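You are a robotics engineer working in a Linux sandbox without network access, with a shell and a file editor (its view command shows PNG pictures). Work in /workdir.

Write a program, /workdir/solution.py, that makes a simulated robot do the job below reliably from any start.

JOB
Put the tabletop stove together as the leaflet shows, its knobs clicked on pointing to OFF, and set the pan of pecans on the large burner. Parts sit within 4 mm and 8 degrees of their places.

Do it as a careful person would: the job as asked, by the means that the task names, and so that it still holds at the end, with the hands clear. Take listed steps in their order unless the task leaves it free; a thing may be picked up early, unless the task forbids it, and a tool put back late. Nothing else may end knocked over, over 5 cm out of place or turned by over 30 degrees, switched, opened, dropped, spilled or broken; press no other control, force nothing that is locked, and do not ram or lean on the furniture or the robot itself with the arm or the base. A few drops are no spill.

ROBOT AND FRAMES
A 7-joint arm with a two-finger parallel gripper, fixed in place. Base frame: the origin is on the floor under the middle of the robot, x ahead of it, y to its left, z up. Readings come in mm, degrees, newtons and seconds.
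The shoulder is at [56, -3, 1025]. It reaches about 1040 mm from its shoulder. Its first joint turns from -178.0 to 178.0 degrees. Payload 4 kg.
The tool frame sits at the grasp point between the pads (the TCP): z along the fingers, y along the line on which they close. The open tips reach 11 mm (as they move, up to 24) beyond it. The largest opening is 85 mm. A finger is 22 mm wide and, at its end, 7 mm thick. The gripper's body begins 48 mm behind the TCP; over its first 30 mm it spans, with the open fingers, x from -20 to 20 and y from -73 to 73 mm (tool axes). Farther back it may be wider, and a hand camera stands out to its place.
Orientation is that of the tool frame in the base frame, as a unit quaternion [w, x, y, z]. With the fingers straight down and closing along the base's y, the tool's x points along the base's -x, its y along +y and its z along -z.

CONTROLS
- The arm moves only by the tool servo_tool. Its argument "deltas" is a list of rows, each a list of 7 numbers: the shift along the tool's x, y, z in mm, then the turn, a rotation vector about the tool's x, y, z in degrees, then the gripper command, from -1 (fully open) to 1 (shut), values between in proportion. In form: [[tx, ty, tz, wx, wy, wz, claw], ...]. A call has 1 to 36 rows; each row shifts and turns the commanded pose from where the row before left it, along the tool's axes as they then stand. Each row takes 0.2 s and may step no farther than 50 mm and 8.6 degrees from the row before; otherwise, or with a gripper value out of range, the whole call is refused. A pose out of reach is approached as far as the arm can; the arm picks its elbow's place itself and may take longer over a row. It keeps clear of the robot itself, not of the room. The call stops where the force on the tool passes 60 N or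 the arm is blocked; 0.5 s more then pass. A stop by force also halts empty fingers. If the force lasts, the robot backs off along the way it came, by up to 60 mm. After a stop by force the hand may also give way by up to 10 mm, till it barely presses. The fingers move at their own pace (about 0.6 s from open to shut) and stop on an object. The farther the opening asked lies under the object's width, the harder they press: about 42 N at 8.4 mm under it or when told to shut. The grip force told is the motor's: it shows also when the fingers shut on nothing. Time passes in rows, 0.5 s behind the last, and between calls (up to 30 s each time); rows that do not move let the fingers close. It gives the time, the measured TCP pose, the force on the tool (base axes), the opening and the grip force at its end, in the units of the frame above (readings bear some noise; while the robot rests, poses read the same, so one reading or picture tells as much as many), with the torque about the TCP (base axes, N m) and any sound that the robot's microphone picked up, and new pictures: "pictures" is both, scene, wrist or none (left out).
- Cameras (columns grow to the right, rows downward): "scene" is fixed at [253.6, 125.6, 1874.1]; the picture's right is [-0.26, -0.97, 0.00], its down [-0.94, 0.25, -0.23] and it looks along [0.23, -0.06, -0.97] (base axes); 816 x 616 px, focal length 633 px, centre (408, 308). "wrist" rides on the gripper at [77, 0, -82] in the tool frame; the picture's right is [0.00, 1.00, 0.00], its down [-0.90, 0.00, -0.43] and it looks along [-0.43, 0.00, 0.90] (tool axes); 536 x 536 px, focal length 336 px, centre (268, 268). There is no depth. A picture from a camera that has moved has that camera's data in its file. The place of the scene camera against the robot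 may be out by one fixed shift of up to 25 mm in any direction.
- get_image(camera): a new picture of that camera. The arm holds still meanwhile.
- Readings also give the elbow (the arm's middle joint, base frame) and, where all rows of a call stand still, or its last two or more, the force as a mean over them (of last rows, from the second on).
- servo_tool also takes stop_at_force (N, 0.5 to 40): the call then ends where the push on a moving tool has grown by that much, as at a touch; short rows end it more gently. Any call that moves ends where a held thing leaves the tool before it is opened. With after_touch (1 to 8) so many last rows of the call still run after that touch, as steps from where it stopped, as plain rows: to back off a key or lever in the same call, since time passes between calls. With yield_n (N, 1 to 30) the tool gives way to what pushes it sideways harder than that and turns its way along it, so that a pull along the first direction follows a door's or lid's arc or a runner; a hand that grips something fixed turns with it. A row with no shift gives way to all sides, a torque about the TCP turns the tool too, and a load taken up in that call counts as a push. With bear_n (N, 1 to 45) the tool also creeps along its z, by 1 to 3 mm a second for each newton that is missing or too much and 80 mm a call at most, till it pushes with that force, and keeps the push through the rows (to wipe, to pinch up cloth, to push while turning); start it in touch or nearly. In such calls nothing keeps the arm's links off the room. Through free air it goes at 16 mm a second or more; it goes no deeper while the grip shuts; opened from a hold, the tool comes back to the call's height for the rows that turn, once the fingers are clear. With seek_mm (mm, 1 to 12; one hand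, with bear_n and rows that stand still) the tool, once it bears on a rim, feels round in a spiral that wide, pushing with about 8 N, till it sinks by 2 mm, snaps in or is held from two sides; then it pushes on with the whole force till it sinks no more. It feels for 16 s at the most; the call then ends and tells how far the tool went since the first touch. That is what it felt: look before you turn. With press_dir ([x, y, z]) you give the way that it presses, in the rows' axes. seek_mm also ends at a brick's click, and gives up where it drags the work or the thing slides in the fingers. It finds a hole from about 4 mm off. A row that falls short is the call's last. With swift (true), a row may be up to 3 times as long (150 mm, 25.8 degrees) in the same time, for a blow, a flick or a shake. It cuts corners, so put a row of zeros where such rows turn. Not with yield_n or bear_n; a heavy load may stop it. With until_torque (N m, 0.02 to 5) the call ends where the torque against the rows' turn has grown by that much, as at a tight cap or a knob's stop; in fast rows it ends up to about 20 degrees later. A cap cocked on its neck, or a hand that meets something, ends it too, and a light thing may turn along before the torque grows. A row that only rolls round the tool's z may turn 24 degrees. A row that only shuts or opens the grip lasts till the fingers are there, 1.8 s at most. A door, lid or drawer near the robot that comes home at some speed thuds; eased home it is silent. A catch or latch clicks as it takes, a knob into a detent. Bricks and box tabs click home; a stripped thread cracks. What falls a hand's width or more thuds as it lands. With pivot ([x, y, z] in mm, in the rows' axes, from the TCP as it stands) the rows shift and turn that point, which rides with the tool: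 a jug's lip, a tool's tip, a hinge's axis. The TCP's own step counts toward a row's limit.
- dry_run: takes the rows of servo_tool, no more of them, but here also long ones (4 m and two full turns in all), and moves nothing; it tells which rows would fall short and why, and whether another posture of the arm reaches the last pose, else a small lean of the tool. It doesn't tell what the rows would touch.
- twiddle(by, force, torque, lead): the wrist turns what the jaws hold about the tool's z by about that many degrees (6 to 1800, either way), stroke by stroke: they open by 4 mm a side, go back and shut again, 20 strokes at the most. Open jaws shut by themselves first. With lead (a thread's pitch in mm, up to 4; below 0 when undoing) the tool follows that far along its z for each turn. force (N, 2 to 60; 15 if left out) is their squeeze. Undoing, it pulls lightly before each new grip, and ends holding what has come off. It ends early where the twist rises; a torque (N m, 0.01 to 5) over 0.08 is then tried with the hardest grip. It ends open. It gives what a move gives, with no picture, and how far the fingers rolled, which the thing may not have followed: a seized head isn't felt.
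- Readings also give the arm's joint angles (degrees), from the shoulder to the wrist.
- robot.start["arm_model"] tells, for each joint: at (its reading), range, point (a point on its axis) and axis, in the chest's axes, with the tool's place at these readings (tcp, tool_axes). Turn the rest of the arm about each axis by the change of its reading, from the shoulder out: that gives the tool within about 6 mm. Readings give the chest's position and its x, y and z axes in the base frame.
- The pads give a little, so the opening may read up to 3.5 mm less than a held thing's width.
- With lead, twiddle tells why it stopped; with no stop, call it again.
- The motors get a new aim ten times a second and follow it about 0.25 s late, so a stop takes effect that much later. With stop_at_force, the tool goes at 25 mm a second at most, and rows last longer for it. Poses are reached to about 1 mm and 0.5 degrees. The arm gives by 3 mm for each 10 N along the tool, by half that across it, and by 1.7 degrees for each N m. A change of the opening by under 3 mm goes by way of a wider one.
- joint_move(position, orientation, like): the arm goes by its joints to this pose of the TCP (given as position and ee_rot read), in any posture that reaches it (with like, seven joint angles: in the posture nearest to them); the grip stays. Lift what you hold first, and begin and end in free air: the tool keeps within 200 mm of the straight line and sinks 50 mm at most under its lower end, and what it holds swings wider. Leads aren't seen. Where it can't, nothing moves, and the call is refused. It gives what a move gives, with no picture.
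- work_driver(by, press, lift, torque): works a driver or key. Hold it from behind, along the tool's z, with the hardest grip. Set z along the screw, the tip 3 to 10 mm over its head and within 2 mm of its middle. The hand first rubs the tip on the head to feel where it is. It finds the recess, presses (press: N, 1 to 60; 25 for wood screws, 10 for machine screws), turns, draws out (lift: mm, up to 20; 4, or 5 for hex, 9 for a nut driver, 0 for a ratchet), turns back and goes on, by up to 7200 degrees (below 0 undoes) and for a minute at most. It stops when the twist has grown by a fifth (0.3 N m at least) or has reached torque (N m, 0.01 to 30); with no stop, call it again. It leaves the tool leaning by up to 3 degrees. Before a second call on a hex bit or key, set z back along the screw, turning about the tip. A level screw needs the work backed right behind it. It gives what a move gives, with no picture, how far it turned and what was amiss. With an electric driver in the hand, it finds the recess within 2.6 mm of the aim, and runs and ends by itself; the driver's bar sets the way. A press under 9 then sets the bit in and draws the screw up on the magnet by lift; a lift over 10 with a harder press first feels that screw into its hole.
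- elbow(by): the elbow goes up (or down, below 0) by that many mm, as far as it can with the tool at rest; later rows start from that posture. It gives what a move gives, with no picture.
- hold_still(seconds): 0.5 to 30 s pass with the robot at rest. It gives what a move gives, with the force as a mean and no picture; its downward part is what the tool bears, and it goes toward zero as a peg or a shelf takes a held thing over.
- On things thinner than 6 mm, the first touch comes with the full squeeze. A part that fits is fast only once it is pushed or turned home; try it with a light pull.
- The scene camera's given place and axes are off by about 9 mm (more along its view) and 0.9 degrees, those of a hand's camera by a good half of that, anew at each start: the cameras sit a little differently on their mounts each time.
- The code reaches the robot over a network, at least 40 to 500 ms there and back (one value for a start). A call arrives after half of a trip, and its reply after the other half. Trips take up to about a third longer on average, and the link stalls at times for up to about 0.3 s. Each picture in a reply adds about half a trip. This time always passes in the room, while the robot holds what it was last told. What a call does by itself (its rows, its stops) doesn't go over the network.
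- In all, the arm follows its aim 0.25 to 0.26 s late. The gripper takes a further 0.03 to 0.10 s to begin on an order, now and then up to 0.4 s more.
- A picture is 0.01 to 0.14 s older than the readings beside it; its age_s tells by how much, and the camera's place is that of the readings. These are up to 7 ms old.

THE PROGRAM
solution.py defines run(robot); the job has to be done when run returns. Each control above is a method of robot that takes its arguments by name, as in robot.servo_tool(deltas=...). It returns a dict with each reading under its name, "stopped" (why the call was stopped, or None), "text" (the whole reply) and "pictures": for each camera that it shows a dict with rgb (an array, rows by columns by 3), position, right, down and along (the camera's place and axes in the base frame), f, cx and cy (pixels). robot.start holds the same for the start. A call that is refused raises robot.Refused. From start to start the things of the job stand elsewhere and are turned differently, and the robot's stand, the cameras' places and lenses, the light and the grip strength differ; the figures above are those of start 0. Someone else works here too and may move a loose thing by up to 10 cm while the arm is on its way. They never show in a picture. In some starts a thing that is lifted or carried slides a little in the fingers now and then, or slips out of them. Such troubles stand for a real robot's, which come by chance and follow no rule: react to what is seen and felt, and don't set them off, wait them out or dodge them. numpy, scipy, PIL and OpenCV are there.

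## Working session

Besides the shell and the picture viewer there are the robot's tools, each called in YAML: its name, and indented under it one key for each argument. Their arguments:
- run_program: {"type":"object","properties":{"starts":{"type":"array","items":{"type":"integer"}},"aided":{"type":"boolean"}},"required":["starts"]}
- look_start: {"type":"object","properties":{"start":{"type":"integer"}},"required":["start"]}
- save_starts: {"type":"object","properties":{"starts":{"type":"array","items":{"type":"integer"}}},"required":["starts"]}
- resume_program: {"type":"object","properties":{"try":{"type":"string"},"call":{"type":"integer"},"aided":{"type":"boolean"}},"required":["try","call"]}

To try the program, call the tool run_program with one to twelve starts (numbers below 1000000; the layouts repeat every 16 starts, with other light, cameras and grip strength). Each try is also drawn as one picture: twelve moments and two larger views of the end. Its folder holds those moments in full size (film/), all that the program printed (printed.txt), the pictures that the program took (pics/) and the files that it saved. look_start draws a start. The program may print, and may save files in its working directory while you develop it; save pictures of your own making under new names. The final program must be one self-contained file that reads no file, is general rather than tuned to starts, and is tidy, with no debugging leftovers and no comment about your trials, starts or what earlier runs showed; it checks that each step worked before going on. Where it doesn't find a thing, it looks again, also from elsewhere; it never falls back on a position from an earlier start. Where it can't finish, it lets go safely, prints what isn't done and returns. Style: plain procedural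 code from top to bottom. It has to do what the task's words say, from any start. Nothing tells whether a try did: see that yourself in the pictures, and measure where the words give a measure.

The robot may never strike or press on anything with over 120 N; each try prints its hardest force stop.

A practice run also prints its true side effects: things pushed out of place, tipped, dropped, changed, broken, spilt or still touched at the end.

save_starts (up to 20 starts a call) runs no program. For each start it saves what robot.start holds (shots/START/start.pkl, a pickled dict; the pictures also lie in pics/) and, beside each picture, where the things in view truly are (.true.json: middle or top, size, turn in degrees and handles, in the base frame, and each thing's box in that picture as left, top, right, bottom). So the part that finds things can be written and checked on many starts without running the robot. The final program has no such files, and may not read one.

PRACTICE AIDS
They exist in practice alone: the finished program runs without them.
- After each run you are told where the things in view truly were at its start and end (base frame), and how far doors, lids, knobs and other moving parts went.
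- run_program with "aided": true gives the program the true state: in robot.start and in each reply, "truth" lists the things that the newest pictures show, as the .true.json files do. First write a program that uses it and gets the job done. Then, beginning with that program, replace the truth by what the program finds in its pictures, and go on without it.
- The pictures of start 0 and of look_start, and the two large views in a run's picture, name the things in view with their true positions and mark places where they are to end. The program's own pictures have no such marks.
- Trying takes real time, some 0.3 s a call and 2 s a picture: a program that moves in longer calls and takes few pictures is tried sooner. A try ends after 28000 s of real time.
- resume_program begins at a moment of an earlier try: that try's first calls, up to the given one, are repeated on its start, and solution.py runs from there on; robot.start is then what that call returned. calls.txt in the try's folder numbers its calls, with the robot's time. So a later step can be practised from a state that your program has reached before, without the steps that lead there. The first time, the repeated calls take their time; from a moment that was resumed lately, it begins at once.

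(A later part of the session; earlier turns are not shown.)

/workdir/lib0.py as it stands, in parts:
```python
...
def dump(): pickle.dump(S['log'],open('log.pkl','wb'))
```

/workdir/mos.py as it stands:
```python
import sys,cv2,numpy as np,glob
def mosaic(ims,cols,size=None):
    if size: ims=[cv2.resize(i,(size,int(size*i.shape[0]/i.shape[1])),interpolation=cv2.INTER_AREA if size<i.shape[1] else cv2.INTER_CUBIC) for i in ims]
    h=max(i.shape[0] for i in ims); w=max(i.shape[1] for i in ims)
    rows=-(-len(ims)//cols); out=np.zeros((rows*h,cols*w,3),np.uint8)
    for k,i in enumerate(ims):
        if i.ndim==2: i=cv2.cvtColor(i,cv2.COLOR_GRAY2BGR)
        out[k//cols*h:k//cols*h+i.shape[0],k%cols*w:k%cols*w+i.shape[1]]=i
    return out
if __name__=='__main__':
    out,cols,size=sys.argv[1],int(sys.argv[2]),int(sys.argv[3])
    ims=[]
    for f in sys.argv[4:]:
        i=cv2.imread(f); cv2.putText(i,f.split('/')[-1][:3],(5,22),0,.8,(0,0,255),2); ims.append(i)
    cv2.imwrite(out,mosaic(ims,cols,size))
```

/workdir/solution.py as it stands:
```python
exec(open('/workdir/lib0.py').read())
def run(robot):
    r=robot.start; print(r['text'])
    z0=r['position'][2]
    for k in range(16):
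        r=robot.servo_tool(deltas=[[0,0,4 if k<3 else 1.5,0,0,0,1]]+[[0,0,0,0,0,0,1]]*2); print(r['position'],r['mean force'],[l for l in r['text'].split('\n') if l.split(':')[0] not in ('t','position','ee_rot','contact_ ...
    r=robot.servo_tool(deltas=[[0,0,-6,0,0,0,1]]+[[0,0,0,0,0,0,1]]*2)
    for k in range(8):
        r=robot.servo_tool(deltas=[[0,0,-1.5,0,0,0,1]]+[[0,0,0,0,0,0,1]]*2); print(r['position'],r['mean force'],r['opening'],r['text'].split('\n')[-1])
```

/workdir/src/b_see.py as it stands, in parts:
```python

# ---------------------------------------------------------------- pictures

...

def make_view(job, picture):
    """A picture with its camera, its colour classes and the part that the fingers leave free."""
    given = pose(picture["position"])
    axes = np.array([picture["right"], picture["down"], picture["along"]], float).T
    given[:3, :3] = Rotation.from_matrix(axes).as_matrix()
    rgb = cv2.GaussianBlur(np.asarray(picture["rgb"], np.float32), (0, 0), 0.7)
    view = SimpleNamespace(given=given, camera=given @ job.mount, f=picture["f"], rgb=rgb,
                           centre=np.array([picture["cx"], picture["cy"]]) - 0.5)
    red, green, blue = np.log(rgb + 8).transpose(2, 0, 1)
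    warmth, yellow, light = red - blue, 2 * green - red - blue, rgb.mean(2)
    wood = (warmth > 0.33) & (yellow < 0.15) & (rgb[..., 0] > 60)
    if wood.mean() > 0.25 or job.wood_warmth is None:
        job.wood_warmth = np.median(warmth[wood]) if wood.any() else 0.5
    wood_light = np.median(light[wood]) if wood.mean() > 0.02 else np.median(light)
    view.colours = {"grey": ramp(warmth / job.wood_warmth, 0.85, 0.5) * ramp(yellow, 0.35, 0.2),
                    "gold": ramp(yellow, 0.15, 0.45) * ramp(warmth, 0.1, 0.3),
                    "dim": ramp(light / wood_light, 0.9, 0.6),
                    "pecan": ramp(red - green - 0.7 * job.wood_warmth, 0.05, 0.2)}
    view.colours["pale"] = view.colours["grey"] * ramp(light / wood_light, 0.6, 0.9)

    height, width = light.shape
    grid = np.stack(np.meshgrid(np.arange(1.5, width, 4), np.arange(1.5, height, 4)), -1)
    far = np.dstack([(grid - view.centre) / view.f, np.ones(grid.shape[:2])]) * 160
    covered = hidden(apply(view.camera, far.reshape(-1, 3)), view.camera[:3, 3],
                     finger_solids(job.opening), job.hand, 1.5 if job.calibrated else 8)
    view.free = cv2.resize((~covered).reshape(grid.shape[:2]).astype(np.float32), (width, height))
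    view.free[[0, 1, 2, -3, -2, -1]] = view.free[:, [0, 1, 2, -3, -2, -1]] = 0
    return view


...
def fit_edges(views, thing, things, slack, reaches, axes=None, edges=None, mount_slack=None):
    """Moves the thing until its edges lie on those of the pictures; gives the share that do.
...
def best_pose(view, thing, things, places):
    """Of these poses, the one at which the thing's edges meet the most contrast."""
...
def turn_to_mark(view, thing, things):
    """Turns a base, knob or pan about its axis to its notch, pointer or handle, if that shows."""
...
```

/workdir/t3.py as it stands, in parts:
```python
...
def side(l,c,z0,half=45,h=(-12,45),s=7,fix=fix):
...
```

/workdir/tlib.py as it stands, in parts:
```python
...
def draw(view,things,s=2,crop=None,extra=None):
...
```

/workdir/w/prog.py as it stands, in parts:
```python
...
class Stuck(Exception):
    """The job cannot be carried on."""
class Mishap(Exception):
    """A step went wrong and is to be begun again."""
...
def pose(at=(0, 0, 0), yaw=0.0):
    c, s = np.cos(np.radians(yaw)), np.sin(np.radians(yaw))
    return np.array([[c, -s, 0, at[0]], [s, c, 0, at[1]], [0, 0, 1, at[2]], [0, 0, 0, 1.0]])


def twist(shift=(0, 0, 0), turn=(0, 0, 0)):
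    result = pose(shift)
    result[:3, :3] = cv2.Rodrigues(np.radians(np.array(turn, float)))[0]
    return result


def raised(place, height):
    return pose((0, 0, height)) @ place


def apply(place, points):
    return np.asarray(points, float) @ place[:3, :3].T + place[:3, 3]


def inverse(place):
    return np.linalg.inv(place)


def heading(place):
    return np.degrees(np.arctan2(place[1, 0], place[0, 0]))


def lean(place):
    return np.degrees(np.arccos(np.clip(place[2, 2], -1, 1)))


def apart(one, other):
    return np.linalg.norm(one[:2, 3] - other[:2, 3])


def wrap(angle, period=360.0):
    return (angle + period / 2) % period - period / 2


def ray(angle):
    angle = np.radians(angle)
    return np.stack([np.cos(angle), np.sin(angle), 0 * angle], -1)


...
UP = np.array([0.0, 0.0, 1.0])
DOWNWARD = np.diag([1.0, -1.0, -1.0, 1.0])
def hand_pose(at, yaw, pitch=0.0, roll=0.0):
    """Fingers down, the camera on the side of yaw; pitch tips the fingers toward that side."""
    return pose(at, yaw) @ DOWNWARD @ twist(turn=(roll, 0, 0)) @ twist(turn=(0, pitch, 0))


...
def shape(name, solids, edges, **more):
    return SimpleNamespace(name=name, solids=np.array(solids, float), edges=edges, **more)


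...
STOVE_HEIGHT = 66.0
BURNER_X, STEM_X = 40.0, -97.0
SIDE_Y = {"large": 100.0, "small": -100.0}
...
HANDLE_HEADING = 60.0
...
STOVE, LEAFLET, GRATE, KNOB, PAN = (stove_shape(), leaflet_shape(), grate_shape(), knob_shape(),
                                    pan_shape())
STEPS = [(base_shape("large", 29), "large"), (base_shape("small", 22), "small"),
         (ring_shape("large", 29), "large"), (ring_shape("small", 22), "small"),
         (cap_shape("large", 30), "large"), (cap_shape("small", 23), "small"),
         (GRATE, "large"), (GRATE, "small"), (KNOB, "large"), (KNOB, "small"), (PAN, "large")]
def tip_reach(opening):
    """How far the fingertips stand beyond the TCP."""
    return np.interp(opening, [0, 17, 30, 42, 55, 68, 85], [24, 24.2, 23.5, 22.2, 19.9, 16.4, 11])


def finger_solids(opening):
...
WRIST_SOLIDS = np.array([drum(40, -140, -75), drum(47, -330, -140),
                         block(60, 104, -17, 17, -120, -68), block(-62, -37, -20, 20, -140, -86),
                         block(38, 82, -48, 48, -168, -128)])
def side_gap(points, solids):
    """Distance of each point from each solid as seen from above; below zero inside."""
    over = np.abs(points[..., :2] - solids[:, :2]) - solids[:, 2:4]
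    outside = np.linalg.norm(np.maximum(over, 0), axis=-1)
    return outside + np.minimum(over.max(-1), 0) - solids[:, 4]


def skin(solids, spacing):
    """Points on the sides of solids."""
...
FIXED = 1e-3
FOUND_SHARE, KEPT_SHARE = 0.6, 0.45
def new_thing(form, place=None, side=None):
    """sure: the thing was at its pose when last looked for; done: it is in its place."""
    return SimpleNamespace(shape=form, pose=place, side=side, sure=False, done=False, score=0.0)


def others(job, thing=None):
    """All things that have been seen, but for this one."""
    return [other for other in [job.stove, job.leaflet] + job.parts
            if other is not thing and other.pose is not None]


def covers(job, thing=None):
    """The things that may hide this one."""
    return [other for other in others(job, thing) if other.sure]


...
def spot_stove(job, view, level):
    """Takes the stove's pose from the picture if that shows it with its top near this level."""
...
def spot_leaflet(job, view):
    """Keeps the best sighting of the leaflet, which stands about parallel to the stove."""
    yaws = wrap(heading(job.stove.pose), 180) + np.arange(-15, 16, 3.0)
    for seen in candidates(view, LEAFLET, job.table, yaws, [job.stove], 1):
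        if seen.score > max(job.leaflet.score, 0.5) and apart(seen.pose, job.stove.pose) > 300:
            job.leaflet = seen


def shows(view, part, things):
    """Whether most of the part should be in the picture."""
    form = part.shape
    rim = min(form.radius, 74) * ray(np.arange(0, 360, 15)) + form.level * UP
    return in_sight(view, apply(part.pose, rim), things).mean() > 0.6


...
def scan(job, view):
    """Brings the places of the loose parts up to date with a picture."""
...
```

View /workdir/w/o.png

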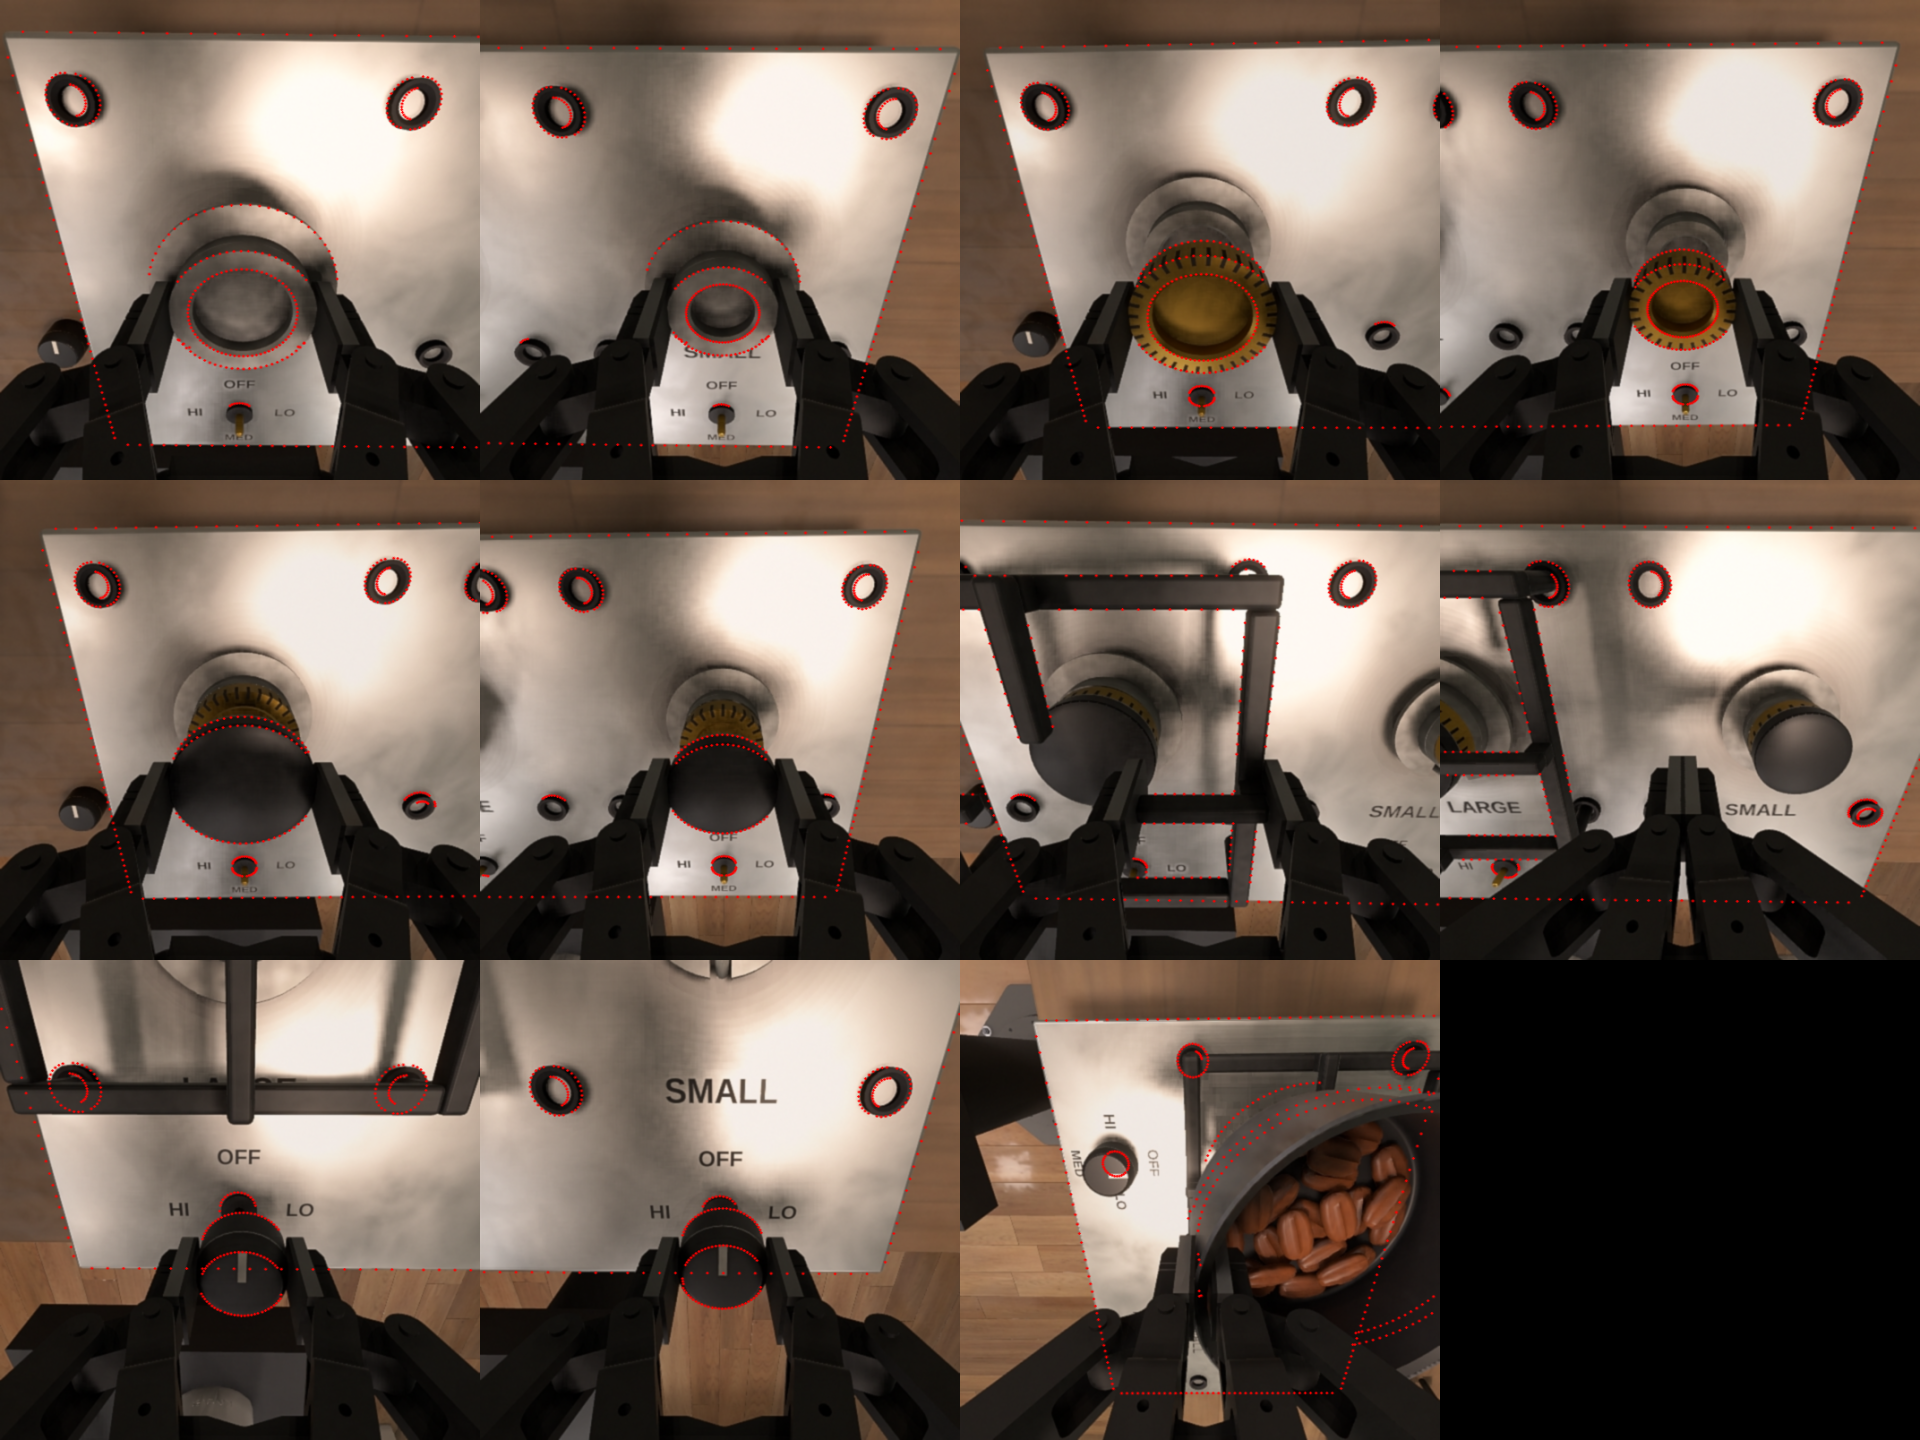

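```bash
cd /workdir && cat > src/d_move.py <<'E'


# ---------------------------------------------------------------- moving the arm

WRIST_LENGTH = 309.0
WRIST_RANGE = np.array([280.0, 705.0])


def take_readings(job, reply):
    w, x, y, z = reply["ee_rot"]
    job.hand = pose(reply["position"])
    job.hand[:3, :3] = Rotation.from_quat([x, y, z, w]).as_matrix()
    job.opening = reply["opening"]
    job.heard += str(reply.get("heard") or "")
    if job.held is not None:
        job.held.pose = job.hand @ inverse(job.grip)


def azimuth(job, point):
    return np.degrees(np.arctan2(point[1] - job.shoulder[1], point[0] - job.shoulder[0]))


def hand_angles(job, hand):
    """The hand's turn from the direction of the arm, its pitch and its roll."""
    yaw, roll, pitch = Rotation.from_matrix((hand @ DOWNWARD)[:3, :3]).as_euler("ZXY", degrees=True)
    return np.array([wrap(yaw - azimuth(job, hand[:3, 3])), -pitch, roll])


def wrist_offset(job, hand):
    return hand[:3, 3] - WRIST_LENGTH * hand[:3, 2] - job.shoulder


def between(job, start, end, shares):
    """Hand poses on a straight line; the hand turns the way that its last joint allows."""
    first, last = (np.concatenate([hand[:3, 3], hand_angles(job, hand)]) for hand in (start, end))
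    values = first + np.outer(shares, last - first)
    return [hand_pose(v[:3], azimuth(job, v) + v[3], v[4], v[5]) for v in values]


def steps_of(path):
    steps = inverse(np.array(path[:-1])) @ np.array(path[1:])
    return np.hstack([steps[:, :3, 3], Rotation.from_matrix(steps[:, :3, :3]).as_rotvec(degrees=True)])


def follow(job, path, **options):
    """Leads the hand through these poses, one to a row; tells whether it was stopped."""
    rows = [[*step, 1 - 2 * job.asked_opening / 85] for step in steps_of([job.aim] + path)]
    reply = job.robot.servo_tool(deltas=np.round(rows, 4).tolist(), **options)
    take_readings(job, reply)
    miss = steps_of([path[-1], job.hand])[0]
    if reply["stopped"] or np.abs(miss).max() > 8:
        job.aim = job.hand
    else:
        job.aim = path[-1] @ twist(0.3 * miss[:3], 0.3 * miss[3:])
    if job.held is not None and job.asked_opening == 0 and not gripping(job, job.held):
        part, job.held = job.held, None
        part.sure = False
        raise Mishap(f"the {part.shape.name} has slipped out of the fingers")
    return reply["stopped"]


def gripping(job, part):
    width = part.shape.width
    return max(width - 6, width / 2) < job.opening < width + 5


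def move(job, target, stride=40.0):
    """Moves through free air, starting and ending gently."""
    for count in range(2, 35, 2):
        path = between(job, job.aim, target, (1 - np.cos(np.linspace(0, np.pi, count + 1))) / 2)
        sizes = np.linalg.norm(steps_of(path).reshape(-1, 2, 3), axis=2).max(0)
        if sizes[0] <= min(stride, 1.2 * count + 4) and sizes[1] <= 8.4:
            stopped = follow(job, path[1:] + [target])
            if stopped:
                raise Mishap(f"the arm was {stopped}")
            return
    move(job, between(job, job.aim, target, [0.5])[0], stride)
    move(job, target, stride)


def feel(job, target, force, stride):
    """Moves slowly toward a pose; tells whether something was touched on the way."""
    way = steps_of([job.aim, target])[0]
    count = int(np.clip(max(np.linalg.norm(way[:3]) / stride, np.linalg.norm(way[3:]) / 3), 1, 35)) + 1
    return follow(job, between(job, job.aim, target, np.arange(1, count + 1) / count),
                  stop_at_force=force)


def set_opening(job, opening):
    job.asked_opening = opening
    follow(job, [job.aim] * 3)


def hand_points(opening):
    """Points on the hand in its own frame, set a little low to be safe."""
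    points = np.vstack([skin(finger_solids(opening), 6), skin(WRIST_SOLIDS, 15)])
    points[:, 2] += 3 + 0.1 * (tip_reach(opening) - points[:, 2])
    return points


def gaps_to(points, thing, margin):
    """For the points that are not well above the thing: their distances beside its solids,
    and their depths below the tops of these."""
    solids = thing.shape.solids
    local = apply(inverse(thing.pose), points)
    low = local[local[:, 2] < solids[:, 6].max() + margin][:, None]
    return side_gap(low, solids), solids[:, 6] - low[..., 2]


def room(points, things):
    """How far the points stay beside everything that is as high as they are, and the
    nearest such thing."""
    least, nearest = 100.0, None
    for thing in things:
        gaps, depths = gaps_to(points, thing, 0)
        if gaps[depths > 0].min(initial=least) < least:
            least, nearest = gaps[depths > 0].min(), thing
    return least, nearest


def rise_needed(points, things, margin):
    """How far the points must rise to clear the things by the margin."""
    return max([0.0] + [(depths[gaps < margin] + margin).max(initial=0)
                        for gaps, depths in (gaps_to(points, thing, margin) for thing in things)])


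def travel(job, target):
    """Takes the hand to a pose, rising over whatever lies between."""
    body = hand_points(max(job.opening, job.asked_opening))
    if job.held is not None:
        body = np.vstack([body, apply(inverse(job.grip), skin(job.held.shape.solids, 10))])
    path = between(job, job.aim, target, np.linspace(0, 1, 40))
    rises = [rise_needed(apply(hand, body), others(job, job.held), 20) for hand in path]
    height = max([hand[2, 3] + rise for hand, rise in zip(path, rises) if rise > 0], default=0)
    if job.held is not None:
        height = max(height, target[2, 3])
    stops = [raised(hand, max(height - hand[2, 3], 0)) for hand in (job.aim, target)] + [target]
    for stop in stops:
        if np.abs(steps_of([job.aim, stop])).max() > 2:
            move(job, stop, 45 if job.held is None else 30)


def viewpoint(job, eye, yaw, pitch):
    """The hand pose that brings the camera as near to the eye point as the arm reaches."""
    hand = hand_pose((0, 0, 0), yaw, pitch)
    hand[:3, 3] = eye - (hand @ job.lens)[:3, 3]
    wrist = wrist_offset(job, hand)
    limits = np.sqrt(np.maximum(WRIST_RANGE ** 2 - wrist[2] ** 2, 200 ** 2))
    span = np.hypot(*wrist[:2])
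    hand[:2, 3] += wrist[:2] * (np.clip(span, *limits) / span - 1)
    return hand


def take_view(job):
    return make_view(job, job.robot.get_image(camera="wrist")["pictures"]["wrist"])


def look(job, eye, yaw=None, pitch=18.0):
    if job.held is None:
        job.asked_opening = 85
    travel(job, viewpoint(job, eye, azimuth(job, eye) if yaw is None else yaw, pitch))
    return take_view(job)


# ---------------------------------------------------------------- choosing a grasp
# A grip is the pose of the hand in the frame of the part.

def wide_opening(form):
    return form.width + (26 if form is PAN else 16)


def grips_for(form):
    """Round parts are taken across, a grate by the ends of a prong, the pan by its wall."""
    if form is GRATE:
        holds = [(54.5 * ray(a), a + 90 * s, 0) for a in range(0, 360, 90) for s in (1, -1)]
    elif form is PAN:
        holds = [(65.5 * ray(a), a + 90 * s, 5.5 * s) for a in range(45, 316, 15) for s in (1, -1)]
    else:
        holds = [(np.zeros(3), a, 0) for a in range(0, 360, 10)]
    return [hand_pose(point + UP * (form.tips + 11 * abs(np.sin(np.radians(pitch)))), yaw, pitch, roll)
            @ pose((0, 0, -tip_reach(form.width)))
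            for point, yaw, roll in holds for pitch in (0, 10, -10, 20, -20, 30)]


def strain(job, hand):
    """How awkward a hand pose is for the arm; above 100 it may not be reached."""
    turn, pitch, _ = np.abs(hand_angles(job, hand))
    near, far = (np.linalg.norm(wrist_offset(job, raised(hand, rise))) for rise in (0, 100))
    beyond = max(WRIST_RANGE[0] - near, far - WRIST_RANGE[1], turn - 150)
    return 0.03 * turn + 0.3 * pitch + 0.2 * max(beyond + 25, 0) + 10 * max(beyond, 0)


def hand_room(job, part, place, grip):
    """The room round the hand while it grasps or releases the part at this place."""
    things = [thing for thing in others(job, part)
              if not (thing.done and thing.shape.period == 0 and apart(thing.pose, place) < 10)]
    if part.shape.family in ("ring", "cap"):
        things = [thing for thing in things if not (thing.done and apart(thing.pose, place) < 10)]
    return room(apply(place @ grip, job.hand_points[part.shape.name]), things)


def crowding(gap):
    return max(20 - gap, 0) + 8 * max(5 - gap, 0)


def best_goal(job, part, grip, goals, limit):
    """Of the (pose, cost) goals, the cheapest with this grip if it stays under the limit."""
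    best = None
    for goal, cost in goals:
        cost += strain(job, goal @ grip)
        if cost < limit:
            cost += crowding(hand_room(job, part, goal, grip)[0])
        if cost < limit:
            best, limit = goal, cost
    return best, limit


def plan_grasp(job, part, goals):
    """The grip and the goal that leave the most room for the least strain."""
    plan, least = None, np.inf
    options = [(strain(job, part.pose @ grip), grip) for grip in grips_for(part.shape)]
    for cost, grip in sorted(options, key=lambda option: option[0]):
        if cost < least:
            cost += crowding(hand_room(job, part, part.pose, grip)[0])
        if cost < least:
            goal, more = best_goal(job, part, grip, goals, least - cost)
            if goal is not None:
                plan, least = (grip, goal), cost + more
    return plan


def seat_of(job, part):
    x = STEM_X if part.shape is KNOB else BURNER_X
    return job.stove.pose @ pose((x, SIDE_Y[part.side], part.shape.seat), 180 * (part.shape.family == "base"))


def goals_for(job, part):
    """The poses in which the part is in its place, each with a cost."""
    seat, period = seat_of(job, part), part.shape.period
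    if part.shape is PAN:
        return [(seat @ pose(yaw=HANDLE_HEADING + off), 0.6 * abs(off)) for off in range(-90, 91, 15)]
    return [(seat @ pose(yaw=yaw), 0) for yaw in range(0, 360, period or 15)]


def free_spots(job, part):
    """Poses on the table, among the other things, where the part has room, each with a cost."""
    outline, spots = skin(part.shape.solids, 15), []
    things = others(job, part)
    table = cv2.convexHull(job.table_points[:, :2].astype(np.float32))
    for x, y in np.mgrid[-400:401:40, -400:401:40].reshape(2, -1).T:
        for yaw in (0, 90, 180, 270):
            spot = pose((part.pose[0, 3] + x, part.pose[1, 3] + y, job.table), heading(part.pose) + yaw)
            points = apply(spot, outline)
            if all(cv2.pointPolygonTest(table, tuple(point[:2]), False) > 0 for point in points[::5]):
                gap = room(points * (1, 1, 0) + UP * job.table, things)[0]
                if gap > 10:
                    spots.append((spot, 0.03 * np.hypot(x, y) + max(45 - gap, 0)))
    return sorted(spots, key=lambda spot: spot[1])[:40]
E
cat > src/e_job.py <<'E'


# ---------------------------------------------------------------- looking round

def find_stove(job):
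    """Looks down on the table in front of the robot until the stove shows."""
    for x, y in ((430, -30), (430, 280), (430, -330), (620, 0)):
        eye = job.shoulder + (x, y, 300)
        view = look(job, eye, 0)
        levels = (job.table + STOVE_HEIGHT,) if job.calibrated else eye[2] - np.array([520, 460, 590])
        if any(spot_stove(job, view, level) for level in levels):
            return view
    raise Stuck("the stove was not found")


def calibrate(job, view):
    """Fits the stove's pose and the camera's place on the hand to pictures from all round."""
    views, slack, mount_slack = [view], (10, 10, 10, FIXED, FIXED, 2), (4, 4, 4, 0.5, 0.5, 0.5)
    for turn, tilt in ((0, 10), (130, 35), (0, 42), (-130, 35)):
        middle = job.stove.pose[:3, 3]
        yaw = azimuth(job, middle) + turn
        eye = apply(pose(middle, yaw), 290 * ray(90 - tilt)[[0, 2, 1]])
        views.append(look(job, eye, yaw, 25.5 - tilt))
        fit_edges(views, job.stove, [], slack, (12, 6), edges=np.vstack([STOVE.rim, STOVE.edges]),
                  mount_slack=mount_slack)
        share = fit_edges(views, job.stove, [], slack, (4, 2, 1.5), mount_slack=mount_slack)
        job.mount = inverse(view.given) @ view.camera
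    job.calibrated = share > 0.45
    job.table = job.stove.pose[2, 3] - STOVE_HEIGHT


def survey(job):
    """Finds the stove, then the leaflet and the parts beside and behind it."""
    for _ in range(3):
        job.mount = np.eye(4)
        calibrate(job, find_stove(job))
        if job.calibrated:
            break
    else:
        raise Stuck("the stove could not be measured")
    for x, y, yaw in ((100, -320, -90), (200, 0, 0), (100, 320, 90)):
        view = look(job, job.stove.pose[:3, 3] + (x, y, 420), yaw, 21)
        spot_leaflet(job, view)
        scan(job, view)
    for part in job.parts:
        if not part.sure:
            search(job, part)
    job.table_points = np.vstack([apply(thing.pose, skin(thing.shape.solids[:1], 20))
                                  for thing in others(job)])


def search(job, part):
    """Looks over the table for a part, beginning where it was last seen."""
    middle = job.stove.pose[:3, 3]
    spots = [middle + (x, y, 300) for x in (-60, 250) for y in (-450, -150, 150, 450)]
    if part.pose is not None:
        spots.append(np.append(part.pose[:2, 3], middle[2] + 300))
        spots.sort(key=lambda spot: np.linalg.norm(spot[:2] - part.pose[:2, 3]))
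    for spot in spots:
        scan(job, look(job, spot))
        if part.sure:
            return
    raise Stuck(f"the {part.shape.name} was not found")


def locate(job, part):
    """Measures a part, with its notch, pointer or handle, from right above."""
    for x, y in ((0, 0), (0, 0), (-30, 30), (30, -30), (-30, -30)):
        if not part.sure:
            search(job, part)
        before = part.pose
        view = look(job, before[:3, 3] + (x, y, 170 + 1.4 * part.shape.radius))
        scan(job, view)
        if part.sure and apart(before, part.pose) < 20 and (
                part.shape.period != 360 or turn_to_mark(view, part, covers(job, part))):
            return
    raise Mishap(f"the {part.shape.name} could not be measured")


# ---------------------------------------------------------------- handling a part

APPROACH = 80.0


def loose_slack(form):
    return 4, 4, 4, 4, 4, 4 if form is GRATE else FIXED


def pick(job, part, grip):
    """Grasps a part, after a last look at it from just above."""
    form, planned = part.shape, part.pose
    gap = hand_room(job, part, planned, grip)[0]
    job.asked_opening = wide_opening(form)
    travel(job, raised(planned @ grip, APPROACH))
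    scan(job, take_view(job))
    if not part.sure or apart(planned, part.pose) > 4 or abs(wrap(heading(planned) - heading(part.pose))) > 4:
        raise Mishap(f"the {form.name} has been moved")
    if hand_room(job, part, part.pose, grip)[0] < min(gap - 3, 3):
        raise Mishap(f"something has come too near the {form.name}")
    target = part.pose @ grip
    if feel(job, raised(target, 25), 5, 5) or feel(job, target, 5, 2.5):
        raise Mishap(f"the fingers met something on the way to the {form.name}")
    set_opening(job, 0)
    if not gripping(job, part):
        raise Mishap(f"the fingers did not close on the {form.name}")
    job.held, job.grip = part, inverse(part.pose) @ job.hand
    job.grip = job.grip @ pose((0, (inverse(job.grip) @ grip)[1, 3], 0))


def measure_held(job, view):
    """Finds how the part now lies in the fingers; tells whether it showed."""
    part, things = job.held, covers(job, job.held)
    tips = job.hand @ pose((0, 0, tip_reach(job.opening) - 6))
    rolls = (-4, 0, 4) if part.shape is PAN else (0,)
    slides = [tips @ twist((x, 0, z), (roll, turn, 0)) @ inverse(tips) @ part.pose
              for x in range(-10, 11, 2) for z in range(-4, 11, 2) for turn in range(-15, 16, 3)
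              for roll in rolls]
    fits = [new_thing(part.shape, place) for place in (part.pose, best_pose(view, part, things, slides))]
    for fit in fits:
        fit.score = fit_edges([view], fit, things, loose_slack(part.shape), (5, 3, 2, 1.5), fit.pose[:3, :3])
    fit = fits[int(fits[1].score > fits[0].score + 0.05)]
    if fit.score < KEPT_SHARE:
        return False
    if part.shape is KNOB:
        turn_to_mark(view, fit, things)
    part.pose, job.grip = fit.pose, inverse(fit.pose) @ job.hand
    return True


def bring_above(job, goal):
    """Holds the part level right above its goal, allowing for any slide in the fingers."""
    part = job.held
    above = raised(goal, part.shape.entry + 22)
    for _ in range(3):
        travel(job, above @ job.grip)
        if not measure_held(job, take_view(job)):
            raise Mishap(f"the {part.shape.name} does not lie right in the fingers")
        if np.abs(steps_of([part.pose, above])).max() < 4:
            break
    if hand_room(job, part, goal, job.grip)[0] < 0.5 or strain(job, goal @ job.grip) > 150:
        raise Mishap(f"the {part.shape.name} has slid too far in the fingers")
    move(job, raised(goal, part.shape.entry + 8) @ job.grip)


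def lower(job, goal):
    """Lowers the held part until it bears; gives the height that is left to its goal."""
    part = job.held
    feel(job, raised(goal, -8) @ job.grip, 6 if part.shape.period == 0 else 9, 1.6)
    return part.pose[2, 3] - goal[2, 3]


def release(job):
    part, job.held = job.held, None
    set_opening(job, wide_opening(part.shape))
    move(job, raised(job.aim, APPROACH))


def sits_at(job, view, part, goal):
    """Measures a part that has been let go; tells whether it is at its goal."""
    things = covers(job, part)
    fits = [new_thing(part.shape, place) for place in (goal, part.pose)]
    for fit in fits:
        fit.score = fit_edges([view], fit, things, loose_slack(part.shape), (5, 3, 2, 1.5), fit.pose[:3, :3])
    fit = max(fits, key=lambda fit: fit.score)
    part.sure = fit.score > KEPT_SHARE
    if not part.sure or (part.shape is KNOB and not turn_to_mark(view, fit, things)):
        return False
    part.pose = fit.pose
    miss = steps_of([goal, fit.pose])[0]
    return np.linalg.norm(miss[:3]) < 2.8 and np.abs(miss[3:]).max() < 4.5


def set_aside(job, goal=None):
    """Puts what the hand holds down on a free spot of the table."""
    part = job.held
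    if goal is None:
        goal = best_goal(job, part, job.grip, free_spots(job, part), 150)[0]
    if goal is None:
        raise Stuck(f"there is no room to put the {part.shape.name} down")
    travel(job, raised(goal, 40) @ job.grip)
    feel(job, raised(goal, -10) @ job.grip, 7, 2)
    release(job)
    part.pose = goal


def clear_way(job, part, blocker):
    """Moves a loose part that lies over or against the one that is wanted."""
    if blocker.done or blocker.side is None:
        raise Mishap(f"the {part.shape.name} lies too near the {blocker.shape.name}")
    locate(job, blocker)
    plan = plan_grasp(job, blocker, free_spots(job, blocker))
    if plan is None or hand_room(job, blocker, blocker.pose, plan[0])[0] < 0:
        raise Mishap(f"the {blocker.shape.name} cannot be moved off the {part.shape.name}")
    pick(job, blocker, plan[0])
    set_aside(job, plan[1])


def take_nearer_twin(job, part):
    """Grates and knobs are alike: lets the one that lies nearer go to this side."""
    seat = seat_of(job, part)
    for twin in job.parts:
        if twin.shape is part.shape and not twin.done and twin.sure and (
                not part.sure or apart(twin.pose, seat) < apart(part.pose, seat)):
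            part.pose, part.sure, twin.pose, twin.sure = twin.pose, twin.sure, part.pose, part.sure


def put_in_place(job, part):
    """Takes a part from where it lies to its place and checks that it sits there."""
    form = part.shape
    take_nearer_twin(job, part)
    locate(job, part)
    grip, goal = plan_grasp(job, part, goals_for(job, part))
    gaps = [hand_room(job, part, part.pose, grip),
            room(apply(part.pose, skin(form.solids, 6)) + UP * 8, others(job, part))]
    gap, blocker = min(gaps, key=lambda pair: pair[0])
    if gaps[0][0] < 2 or (gap < 1 and not blocker.done and blocker.side is not None):
        return clear_way(job, part, blocker)
    if strain(job, part.pose @ grip) > 200:
        raise Stuck(f"the {form.name} lies out of reach")

    pick(job, part, grip)
    for _ in range(3):
        bring_above(job, goal)
        job.heard = ""
        height = lower(job, goal)
        if form is KNOB and "snap" not in job.heard:
            feel(job, raised(job.aim, -8), 14, 0.7)
        if "snap" in job.heard if form is KNOB else height < 3.5:
            break
    else:
        raise Mishap(f"the {form.name} does not go home")
    release(job)
    if not sits_at(job, take_view(job), part, goal):
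        raise Mishap(f"the {form.name} does not sit right")
    part.done = True


def free_hand(job):
    """Sets down whatever is held, and lifts the open hand clear."""
    if job.held is not None:
        set_aside(job)
    if job.opening < 20:
        set_opening(job, 30)
    if job.table is not None and job.aim[2, 3] < job.table + 170:
        move(job, raised(job.aim, job.table + 170 - job.aim[2, 3]))


# ---------------------------------------------------------------- the job

def new_job(robot):
    job = SimpleNamespace(robot=robot, held=None, grip=None, heard="", asked_opening=85, table=None,
                          mount=np.eye(4), calibrated=False, wood_warmth=None,
                          stove=new_thing(STOVE), leaflet=new_thing(LEAFLET),
                          parts=[new_thing(form, side=side) for form, side in STEPS])
    take_readings(job, robot.start)
    job.aim = job.hand
    job.shoulder = np.add(robot.start["chest position"], robot.start["arm_model"]["point"][0]) \
        * (1, 1, 0) + UP * robot.start["chest position"][2]
    job.lens = inverse(job.hand) @ camera_pose(robot.start["pictures"]["wrist"])
    job.hand_points = {form.name: np.vstack([hand_points(form.width), hand_points(wide_opening(form))])
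                       for form, _ in STEPS}
    return job


def run(robot):
    job = new_job(robot)
    try:
        survey(job)
        for part in job.parts:
            for _ in range(8):
                try:
                    put_in_place(job, part)
                except Mishap as mishap:
                    print(f"Again: {mishap}.")
                    free_hand(job)
                if part.done:
                    break
            else:
                raise Stuck(f"the {part.shape.name} could not be put in its place")
        move(job, raised(job.aim, 100))
        print("The stove is together and the pan stands on the large burner.")
    except (Stuck, Mishap) as trouble:
        print(f"Stopped: {trouble}.")
E
python3 - <<'E'
s=open('/workdir/src/b_see.py').read()
s=s.replace('''def make_view(job, picture):
    """A picture with its camera, its colour classes and the part that the fingers leave free."""
    given = pose(picture["position"])
    axes = np.array([picture["right"], picture["down"], picture["along"]], float).T
    given[:3, :3] = Rotation.from_matrix(axes).as_matrix()
''','''def camera_pose(picture):
    place = pose(picture["position"])
    axes = np.array([picture["right"], picture["down"], picture["along"]], float).T
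    place[:3, :3] = Rotation.from_matrix(axes).as_matrix()
    return place


def make_view(job, picture):
    """A picture with its camera, its colour classes and the part that the fingers leave free."""
    given = camera_pose(picture)
''')
open('/workdir/src/b_see.py','w').write(s)
E
cat > src/z_dev.py <<'E'


# ================================================================ development hooks (not in the final file)
import pickle as _pk, time as _tm, sys as _sy
np.set_printoptions(precision=1, suppress=True, linewidth=200)
_D = SimpleNamespace(job=None, views=[], n=0, t=0, truth=None, calls=[])

def _wrap(name, show=None):
    f = globals()[name]
    def g(*a, **k):
        r = f(*a, **k)
        if show:
            m = show(r, *a, **k)
            if m: print(f'   [{_D.n} t={_D.t:.0f} v{len(_D.views)-1}] {name}', m)
        return r
    globals()[name] = g

def _p(P): return None if P is None else f'{P[:3,3]} h{heading(P):.1f} l{lean(P):.1f}'

class _Rec:
    def __init__(s, robot): s._r = robot; s.start = robot.start; s.Refused = robot.Refused
    def __getattr__(s, name):
        def call(**k):
            r = getattr(s._r, name)(**k); _D.n += 1; _D.t = r.get('t', _D.t)
            _D.calls.append((name, k, {q: v for q, v in r.items() if q != 'pictures'}))
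            if r.get('stopped') and 'as much as was asked' not in r['stopped'] or r.get('heard'):
                print(f'   [{_D.n} t={_D.t:.0f}] !', r.get('stopped'), r.get('heard'), r.get('position'), r.get('opening'), r.get('contact_force'))
            if name == 'get_image':
                j = _D.job
                _D.views.append(dict(pic=r['pictures']['wrist'], truth=r.get('truth'), n=_D.n, caller=[_sy._getframe(i).f_code.co_name for i in range(2, 7)],
                    state=_pk.dumps({q: v for q, v in vars(j).items() if q not in ('robot', 'hand_points', 'stove', 'leaflet', 'parts', 'held')}),
                    things=[(t.shape.name, t.side, t.pose, t.sure, t.done, t is j.held) for t in [j.stove, j.leaflet] + j.parts]))
            return r
        return call

def _nj(r, *a): _D.job = r
_wrap('new_job', _nj)
_wrap('calibrate', lambda r, j, v: f'{_p(j.stove.pose)} mount {j.mount[:3,3]} {j.calibrated}')
_wrap('survey', lambda r, j: '\n' + '\n'.join(f'      {t.shape.name} {_p(t.pose)} {t.score:.2f}' for t in [j.leaflet] + j.parts))
_wrap('search', lambda r, j, p: f'{p.shape.name} {_p(p.pose)}')
_wrap('plan_grasp', lambda r, j, p, g: r and f'{p.shape.name} {_p(p.pose)} pick {hand_angles(j, p.pose @ r[0])} room {hand_room(j, p, p.pose, r[0])[0]:.0f} strain {strain(j, p.pose @ r[0]):.0f} | place {hand_angles(j, r[1] @ r[0])} room {hand_room(j, p, r[1], r[0])[0]:.0f} strain {strain(j, r[1] @ r[0]):.0f}')
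def _pk_(r, j, p, g): _D.grip = g
_wrap('pick', _pk_)
_wrap('measure_held', lambda r, j, v: f'{r} slide {steps_of([inverse(_D.grip), inverse(j.grip)])[0]} op {j.opening}')
_wrap('lower', lambda r, j, g: f'{r:.1f} off {steps_of([g, j.held.pose])[0]} {j.heard}')
_wrap('sits_at', lambda r, j, v, p, g: f'{r} {steps_of([g, p.pose])[0]} sure {p.sure}')
_wrap('set_aside', lambda r, j, *a: 'done')
_run = run

def run(robot):
    t0 = _tm.process_time()
    try:
        _run(_Rec(robot))
    finally:
        print('calls', _D.n, 'views', len(_D.views), 'sim time', _D.t, 'cpu', round(_tm.process_time() - t0))
        _pk.dump(dict(views=_D.views, calls=_D.calls), open('log.pkl', 'wb'))
E
cat > build.sh <<'E'
#!/bin/bash
# usage: build.sh [final]
cd /workdir
cat src/[a-y]_*.py > w/prog.py
if [ "$1" = final ]; then cp w/prog.py solution.py; else cat w/prog.py src/z_dev.py > solution.py; fi
python3 -m py_compile solution.py && wc -l w/prog.py
E
./build.sh; python3 -c "
import pickle
for s in range(16): print(pickle.load(open(f'shots/{s}/start.pkl','rb'))['joint angles'])"; df -h /workdir | tail -1
```

```text
1187 w/prog.py
[-54.2, 15.2, 0.3, 92.9, -0.1, 71.9, -125.5]
[-5.0, 15.3, -35.5, 80.0, 8.8, 87.4, 150.1]
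[45.3, 12.4, -1.0, 84.6, 0.2, 82.9, 133.7]
[-21.4, 19.7, 24.2, 75.1, -8.0, 86.8, -135.2]
[-24.5, 24.6, -68.9, 80.3, 22.9, 90.3, 137.6]
[-25.0, 28.6, -53.5, 85.7, 23.2, 77.4, 149.8]
[3.5, 16.5, -34.5, 86.1, 9.4, 80.4, 141.5]
[125.6, -50.5, 75.0, 93.4, 49.1, 99.3, 132.1]
[37.0, 26.0, -2.5, 71.9, 1.1, 82.1, 140.6]
[-31.5, 23.1, -66.9, 90.7, 21.5, 80.5, 142.6]
[-48.0, 23.4, 0.5, 83.7, -0.2, 73.0, -131.5]
[122.7, -40.8, 78.8, 94.1, 40.0, 94.0, 136.0]
[-46.6, 38.4, -91.6, 84.3, 38.6, 95.5, 138.8]
[26.3, 13.6, -11.6, 78.6, 2.7, 88.0, 142.2]
[-19.5, 23.0, -62.1, 85.1, 20.4, 84.0, 137.1]
[-34.6, 22.7, -63.6, 85.0, 20.3, 84.8, 151.0]
/dev/vda        252G  1.7G   80G   2% /
```

```bash
cd /workdir && python3 - <<'E'
s=open('src/e_job.py').read()
s=s.replace('''def find_stove(job):''','''def face_table(job):
    """Brings the arm, elbow up and wrist in mid range, over the table in front of it."""
    hand = viewpoint(job, job.shoulder + (430, -30, 300), 0, 18)
    x, y, z, w = Rotation.from_matrix(hand[:3, :3]).as_quat().tolist()
    take_readings(job, job.robot.joint_move(position=hand[:3, 3].tolist(), orientation=[w, x, y, z],
                                            like=[0, 15, 0, 70, 0, 85, 0]))
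    job.aim = job.hand


def find_stove(job):''')
s=s.replace('''    try:
        survey(job)''','''    try:
        face_table(job)
        survey(job)''')
open('src/e_job.py','w').write(s)
E
./build.sh
```

```text
1197 w/prog.py
```

run_program:
  starts: [0]
  aided: true

```text
start 0: the program ran to its end; ended at 107 s after 30 calls; force stops 0; side effects: none; picture: runs/008_start0/film.png
truly, at the start (base frame, mm): tabletop stove middle [514.0, -40.0, 787.0], turned -89.0 degrees; large burner base middle [515.0, 293.0, 753.0], turned 166.0 degrees; large flame ring middle [430.0, 454.0, 749.0], turned -32.0 degrees; large burner cap middle [409.0, 253.0, 747.0], turned -94.0 degrees; burner grate middle [673.0, 329.0, 769.0], turned 9.0 degrees; small burner base middle [527.0, -433.0, 753.0], turned -100.0 degrees; small flame ring middle [389.0, -386.0, 749.0], turned 99.0 degrees; small burner cap middle [625.0, -354.0, 747.0], turned -83.0 degrees; burner grate middle [793.0, -379.0, 769.0], turned -55.0 degrees; pecan pan middle [794.0, -107.0, 781.0], turned 93.0 degrees; stove knob middle [514.0, 430.0, 752.0], turned 18.0 degrees; stove knob middle [472.0, -350.0, 752.0], turned 89.0 degrees
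truly, at the end (base frame, mm): tabletop stove middle [514.0, -40.0, 787.0], turned -89.0 degrees; large burner base middle [515.0, 293.0, 753.0], turned 166.0 degrees; large flame ring middle [430.0, 454.0, 749.0], turned -32.0 degrees; large burner cap middle [409.0, 253.0, 747.0], turned -94.0 degrees; burner grate middle [673.0, 329.0, 769.0], turned 9.0 degrees; small burner base middle [527.0, -433.0, 753.0], turned -100.0 degrees; small flame ring middle [389.0, -386.0, 749.0], turned 99.0 degrees; burner grate middle [793.0, -379.0, 769.0], turned -55.0 degrees; pecan pan middle [794.0, -107.0, 781.0], turned 93.0 degrees; stove knob middle [514.0, 430.0, 752.0], turned 18.0 degrees
   [10 t=41 v4] calibrate [521.6 -37.4 804.4] h0.6 l0.0 mount [-0.5 -2.6  7.3] False
   [20 t=73 v9] calibrate [521.9 -37.5 804.2] h0.5 l0.0 mount [-0.3 -3.6  7.3] False
   [30 t=107 v14] calibrate [521.3 -37.8 804.1] h0.8 l0.0 mount [-0.  -2.8  7.6] False
Stopped: the stove could not be measured.
calls 30 views 15 sim time 106.8 cpu 21
```

```bash
cd /workdir && cat >> tlib.py <<'E'
import glob
def load(run):
    d=glob.glob(f'/workdir/runs/{run:03d}_*')[0] if isinstance(run,int) else run
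    return pickle.load(open(d+'/log.pkl','rb'))
FORMS={f.name:f for f in [STOVE,LEAFLET]+[f for f,_ in STEPS]}
def restore(e):
    job=SimpleNamespace(**pickle.loads(e['state'])); T=[]; job.held=None
    for n,side,P,sure,done,held in e['things']:
        t=new_thing(FORMS[n],P,side); t.sure=sure; t.done=done; T.append(t)
        if held: job.held=t
    job.stove,job.leaflet,job.parts=T[0],T[1],T[2:]
    job.hand_points={form.name: np.vstack([hand_points(form.width), hand_points(wide_opening(form))]) for form,_ in STEPS}
    return job,make_view(job,e['pic'])
E
cat > show.py <<'E'
from tlib import *
# show.py run cols size idx...
L=load(int(sys.argv[1]))['views']; ims=[]
for i in map(int,sys.argv[4:]):
    job,v=restore(L[i]); im=draw(v,others(job),2 if int(sys.argv[3])>540 else 1); cv2.putText(im,f"{i} {L[i]['caller'][:2]}",(4,16),0,.5,(0,255,0)); ims.append(im)
cv2.imwrite('w/o.png',mosaic(ims,int(sys.argv[2]),int(sys.argv[3])))
E
python3 show.py 8 3 536 0 1 2 3 4 5
```

```text
(no output)
```

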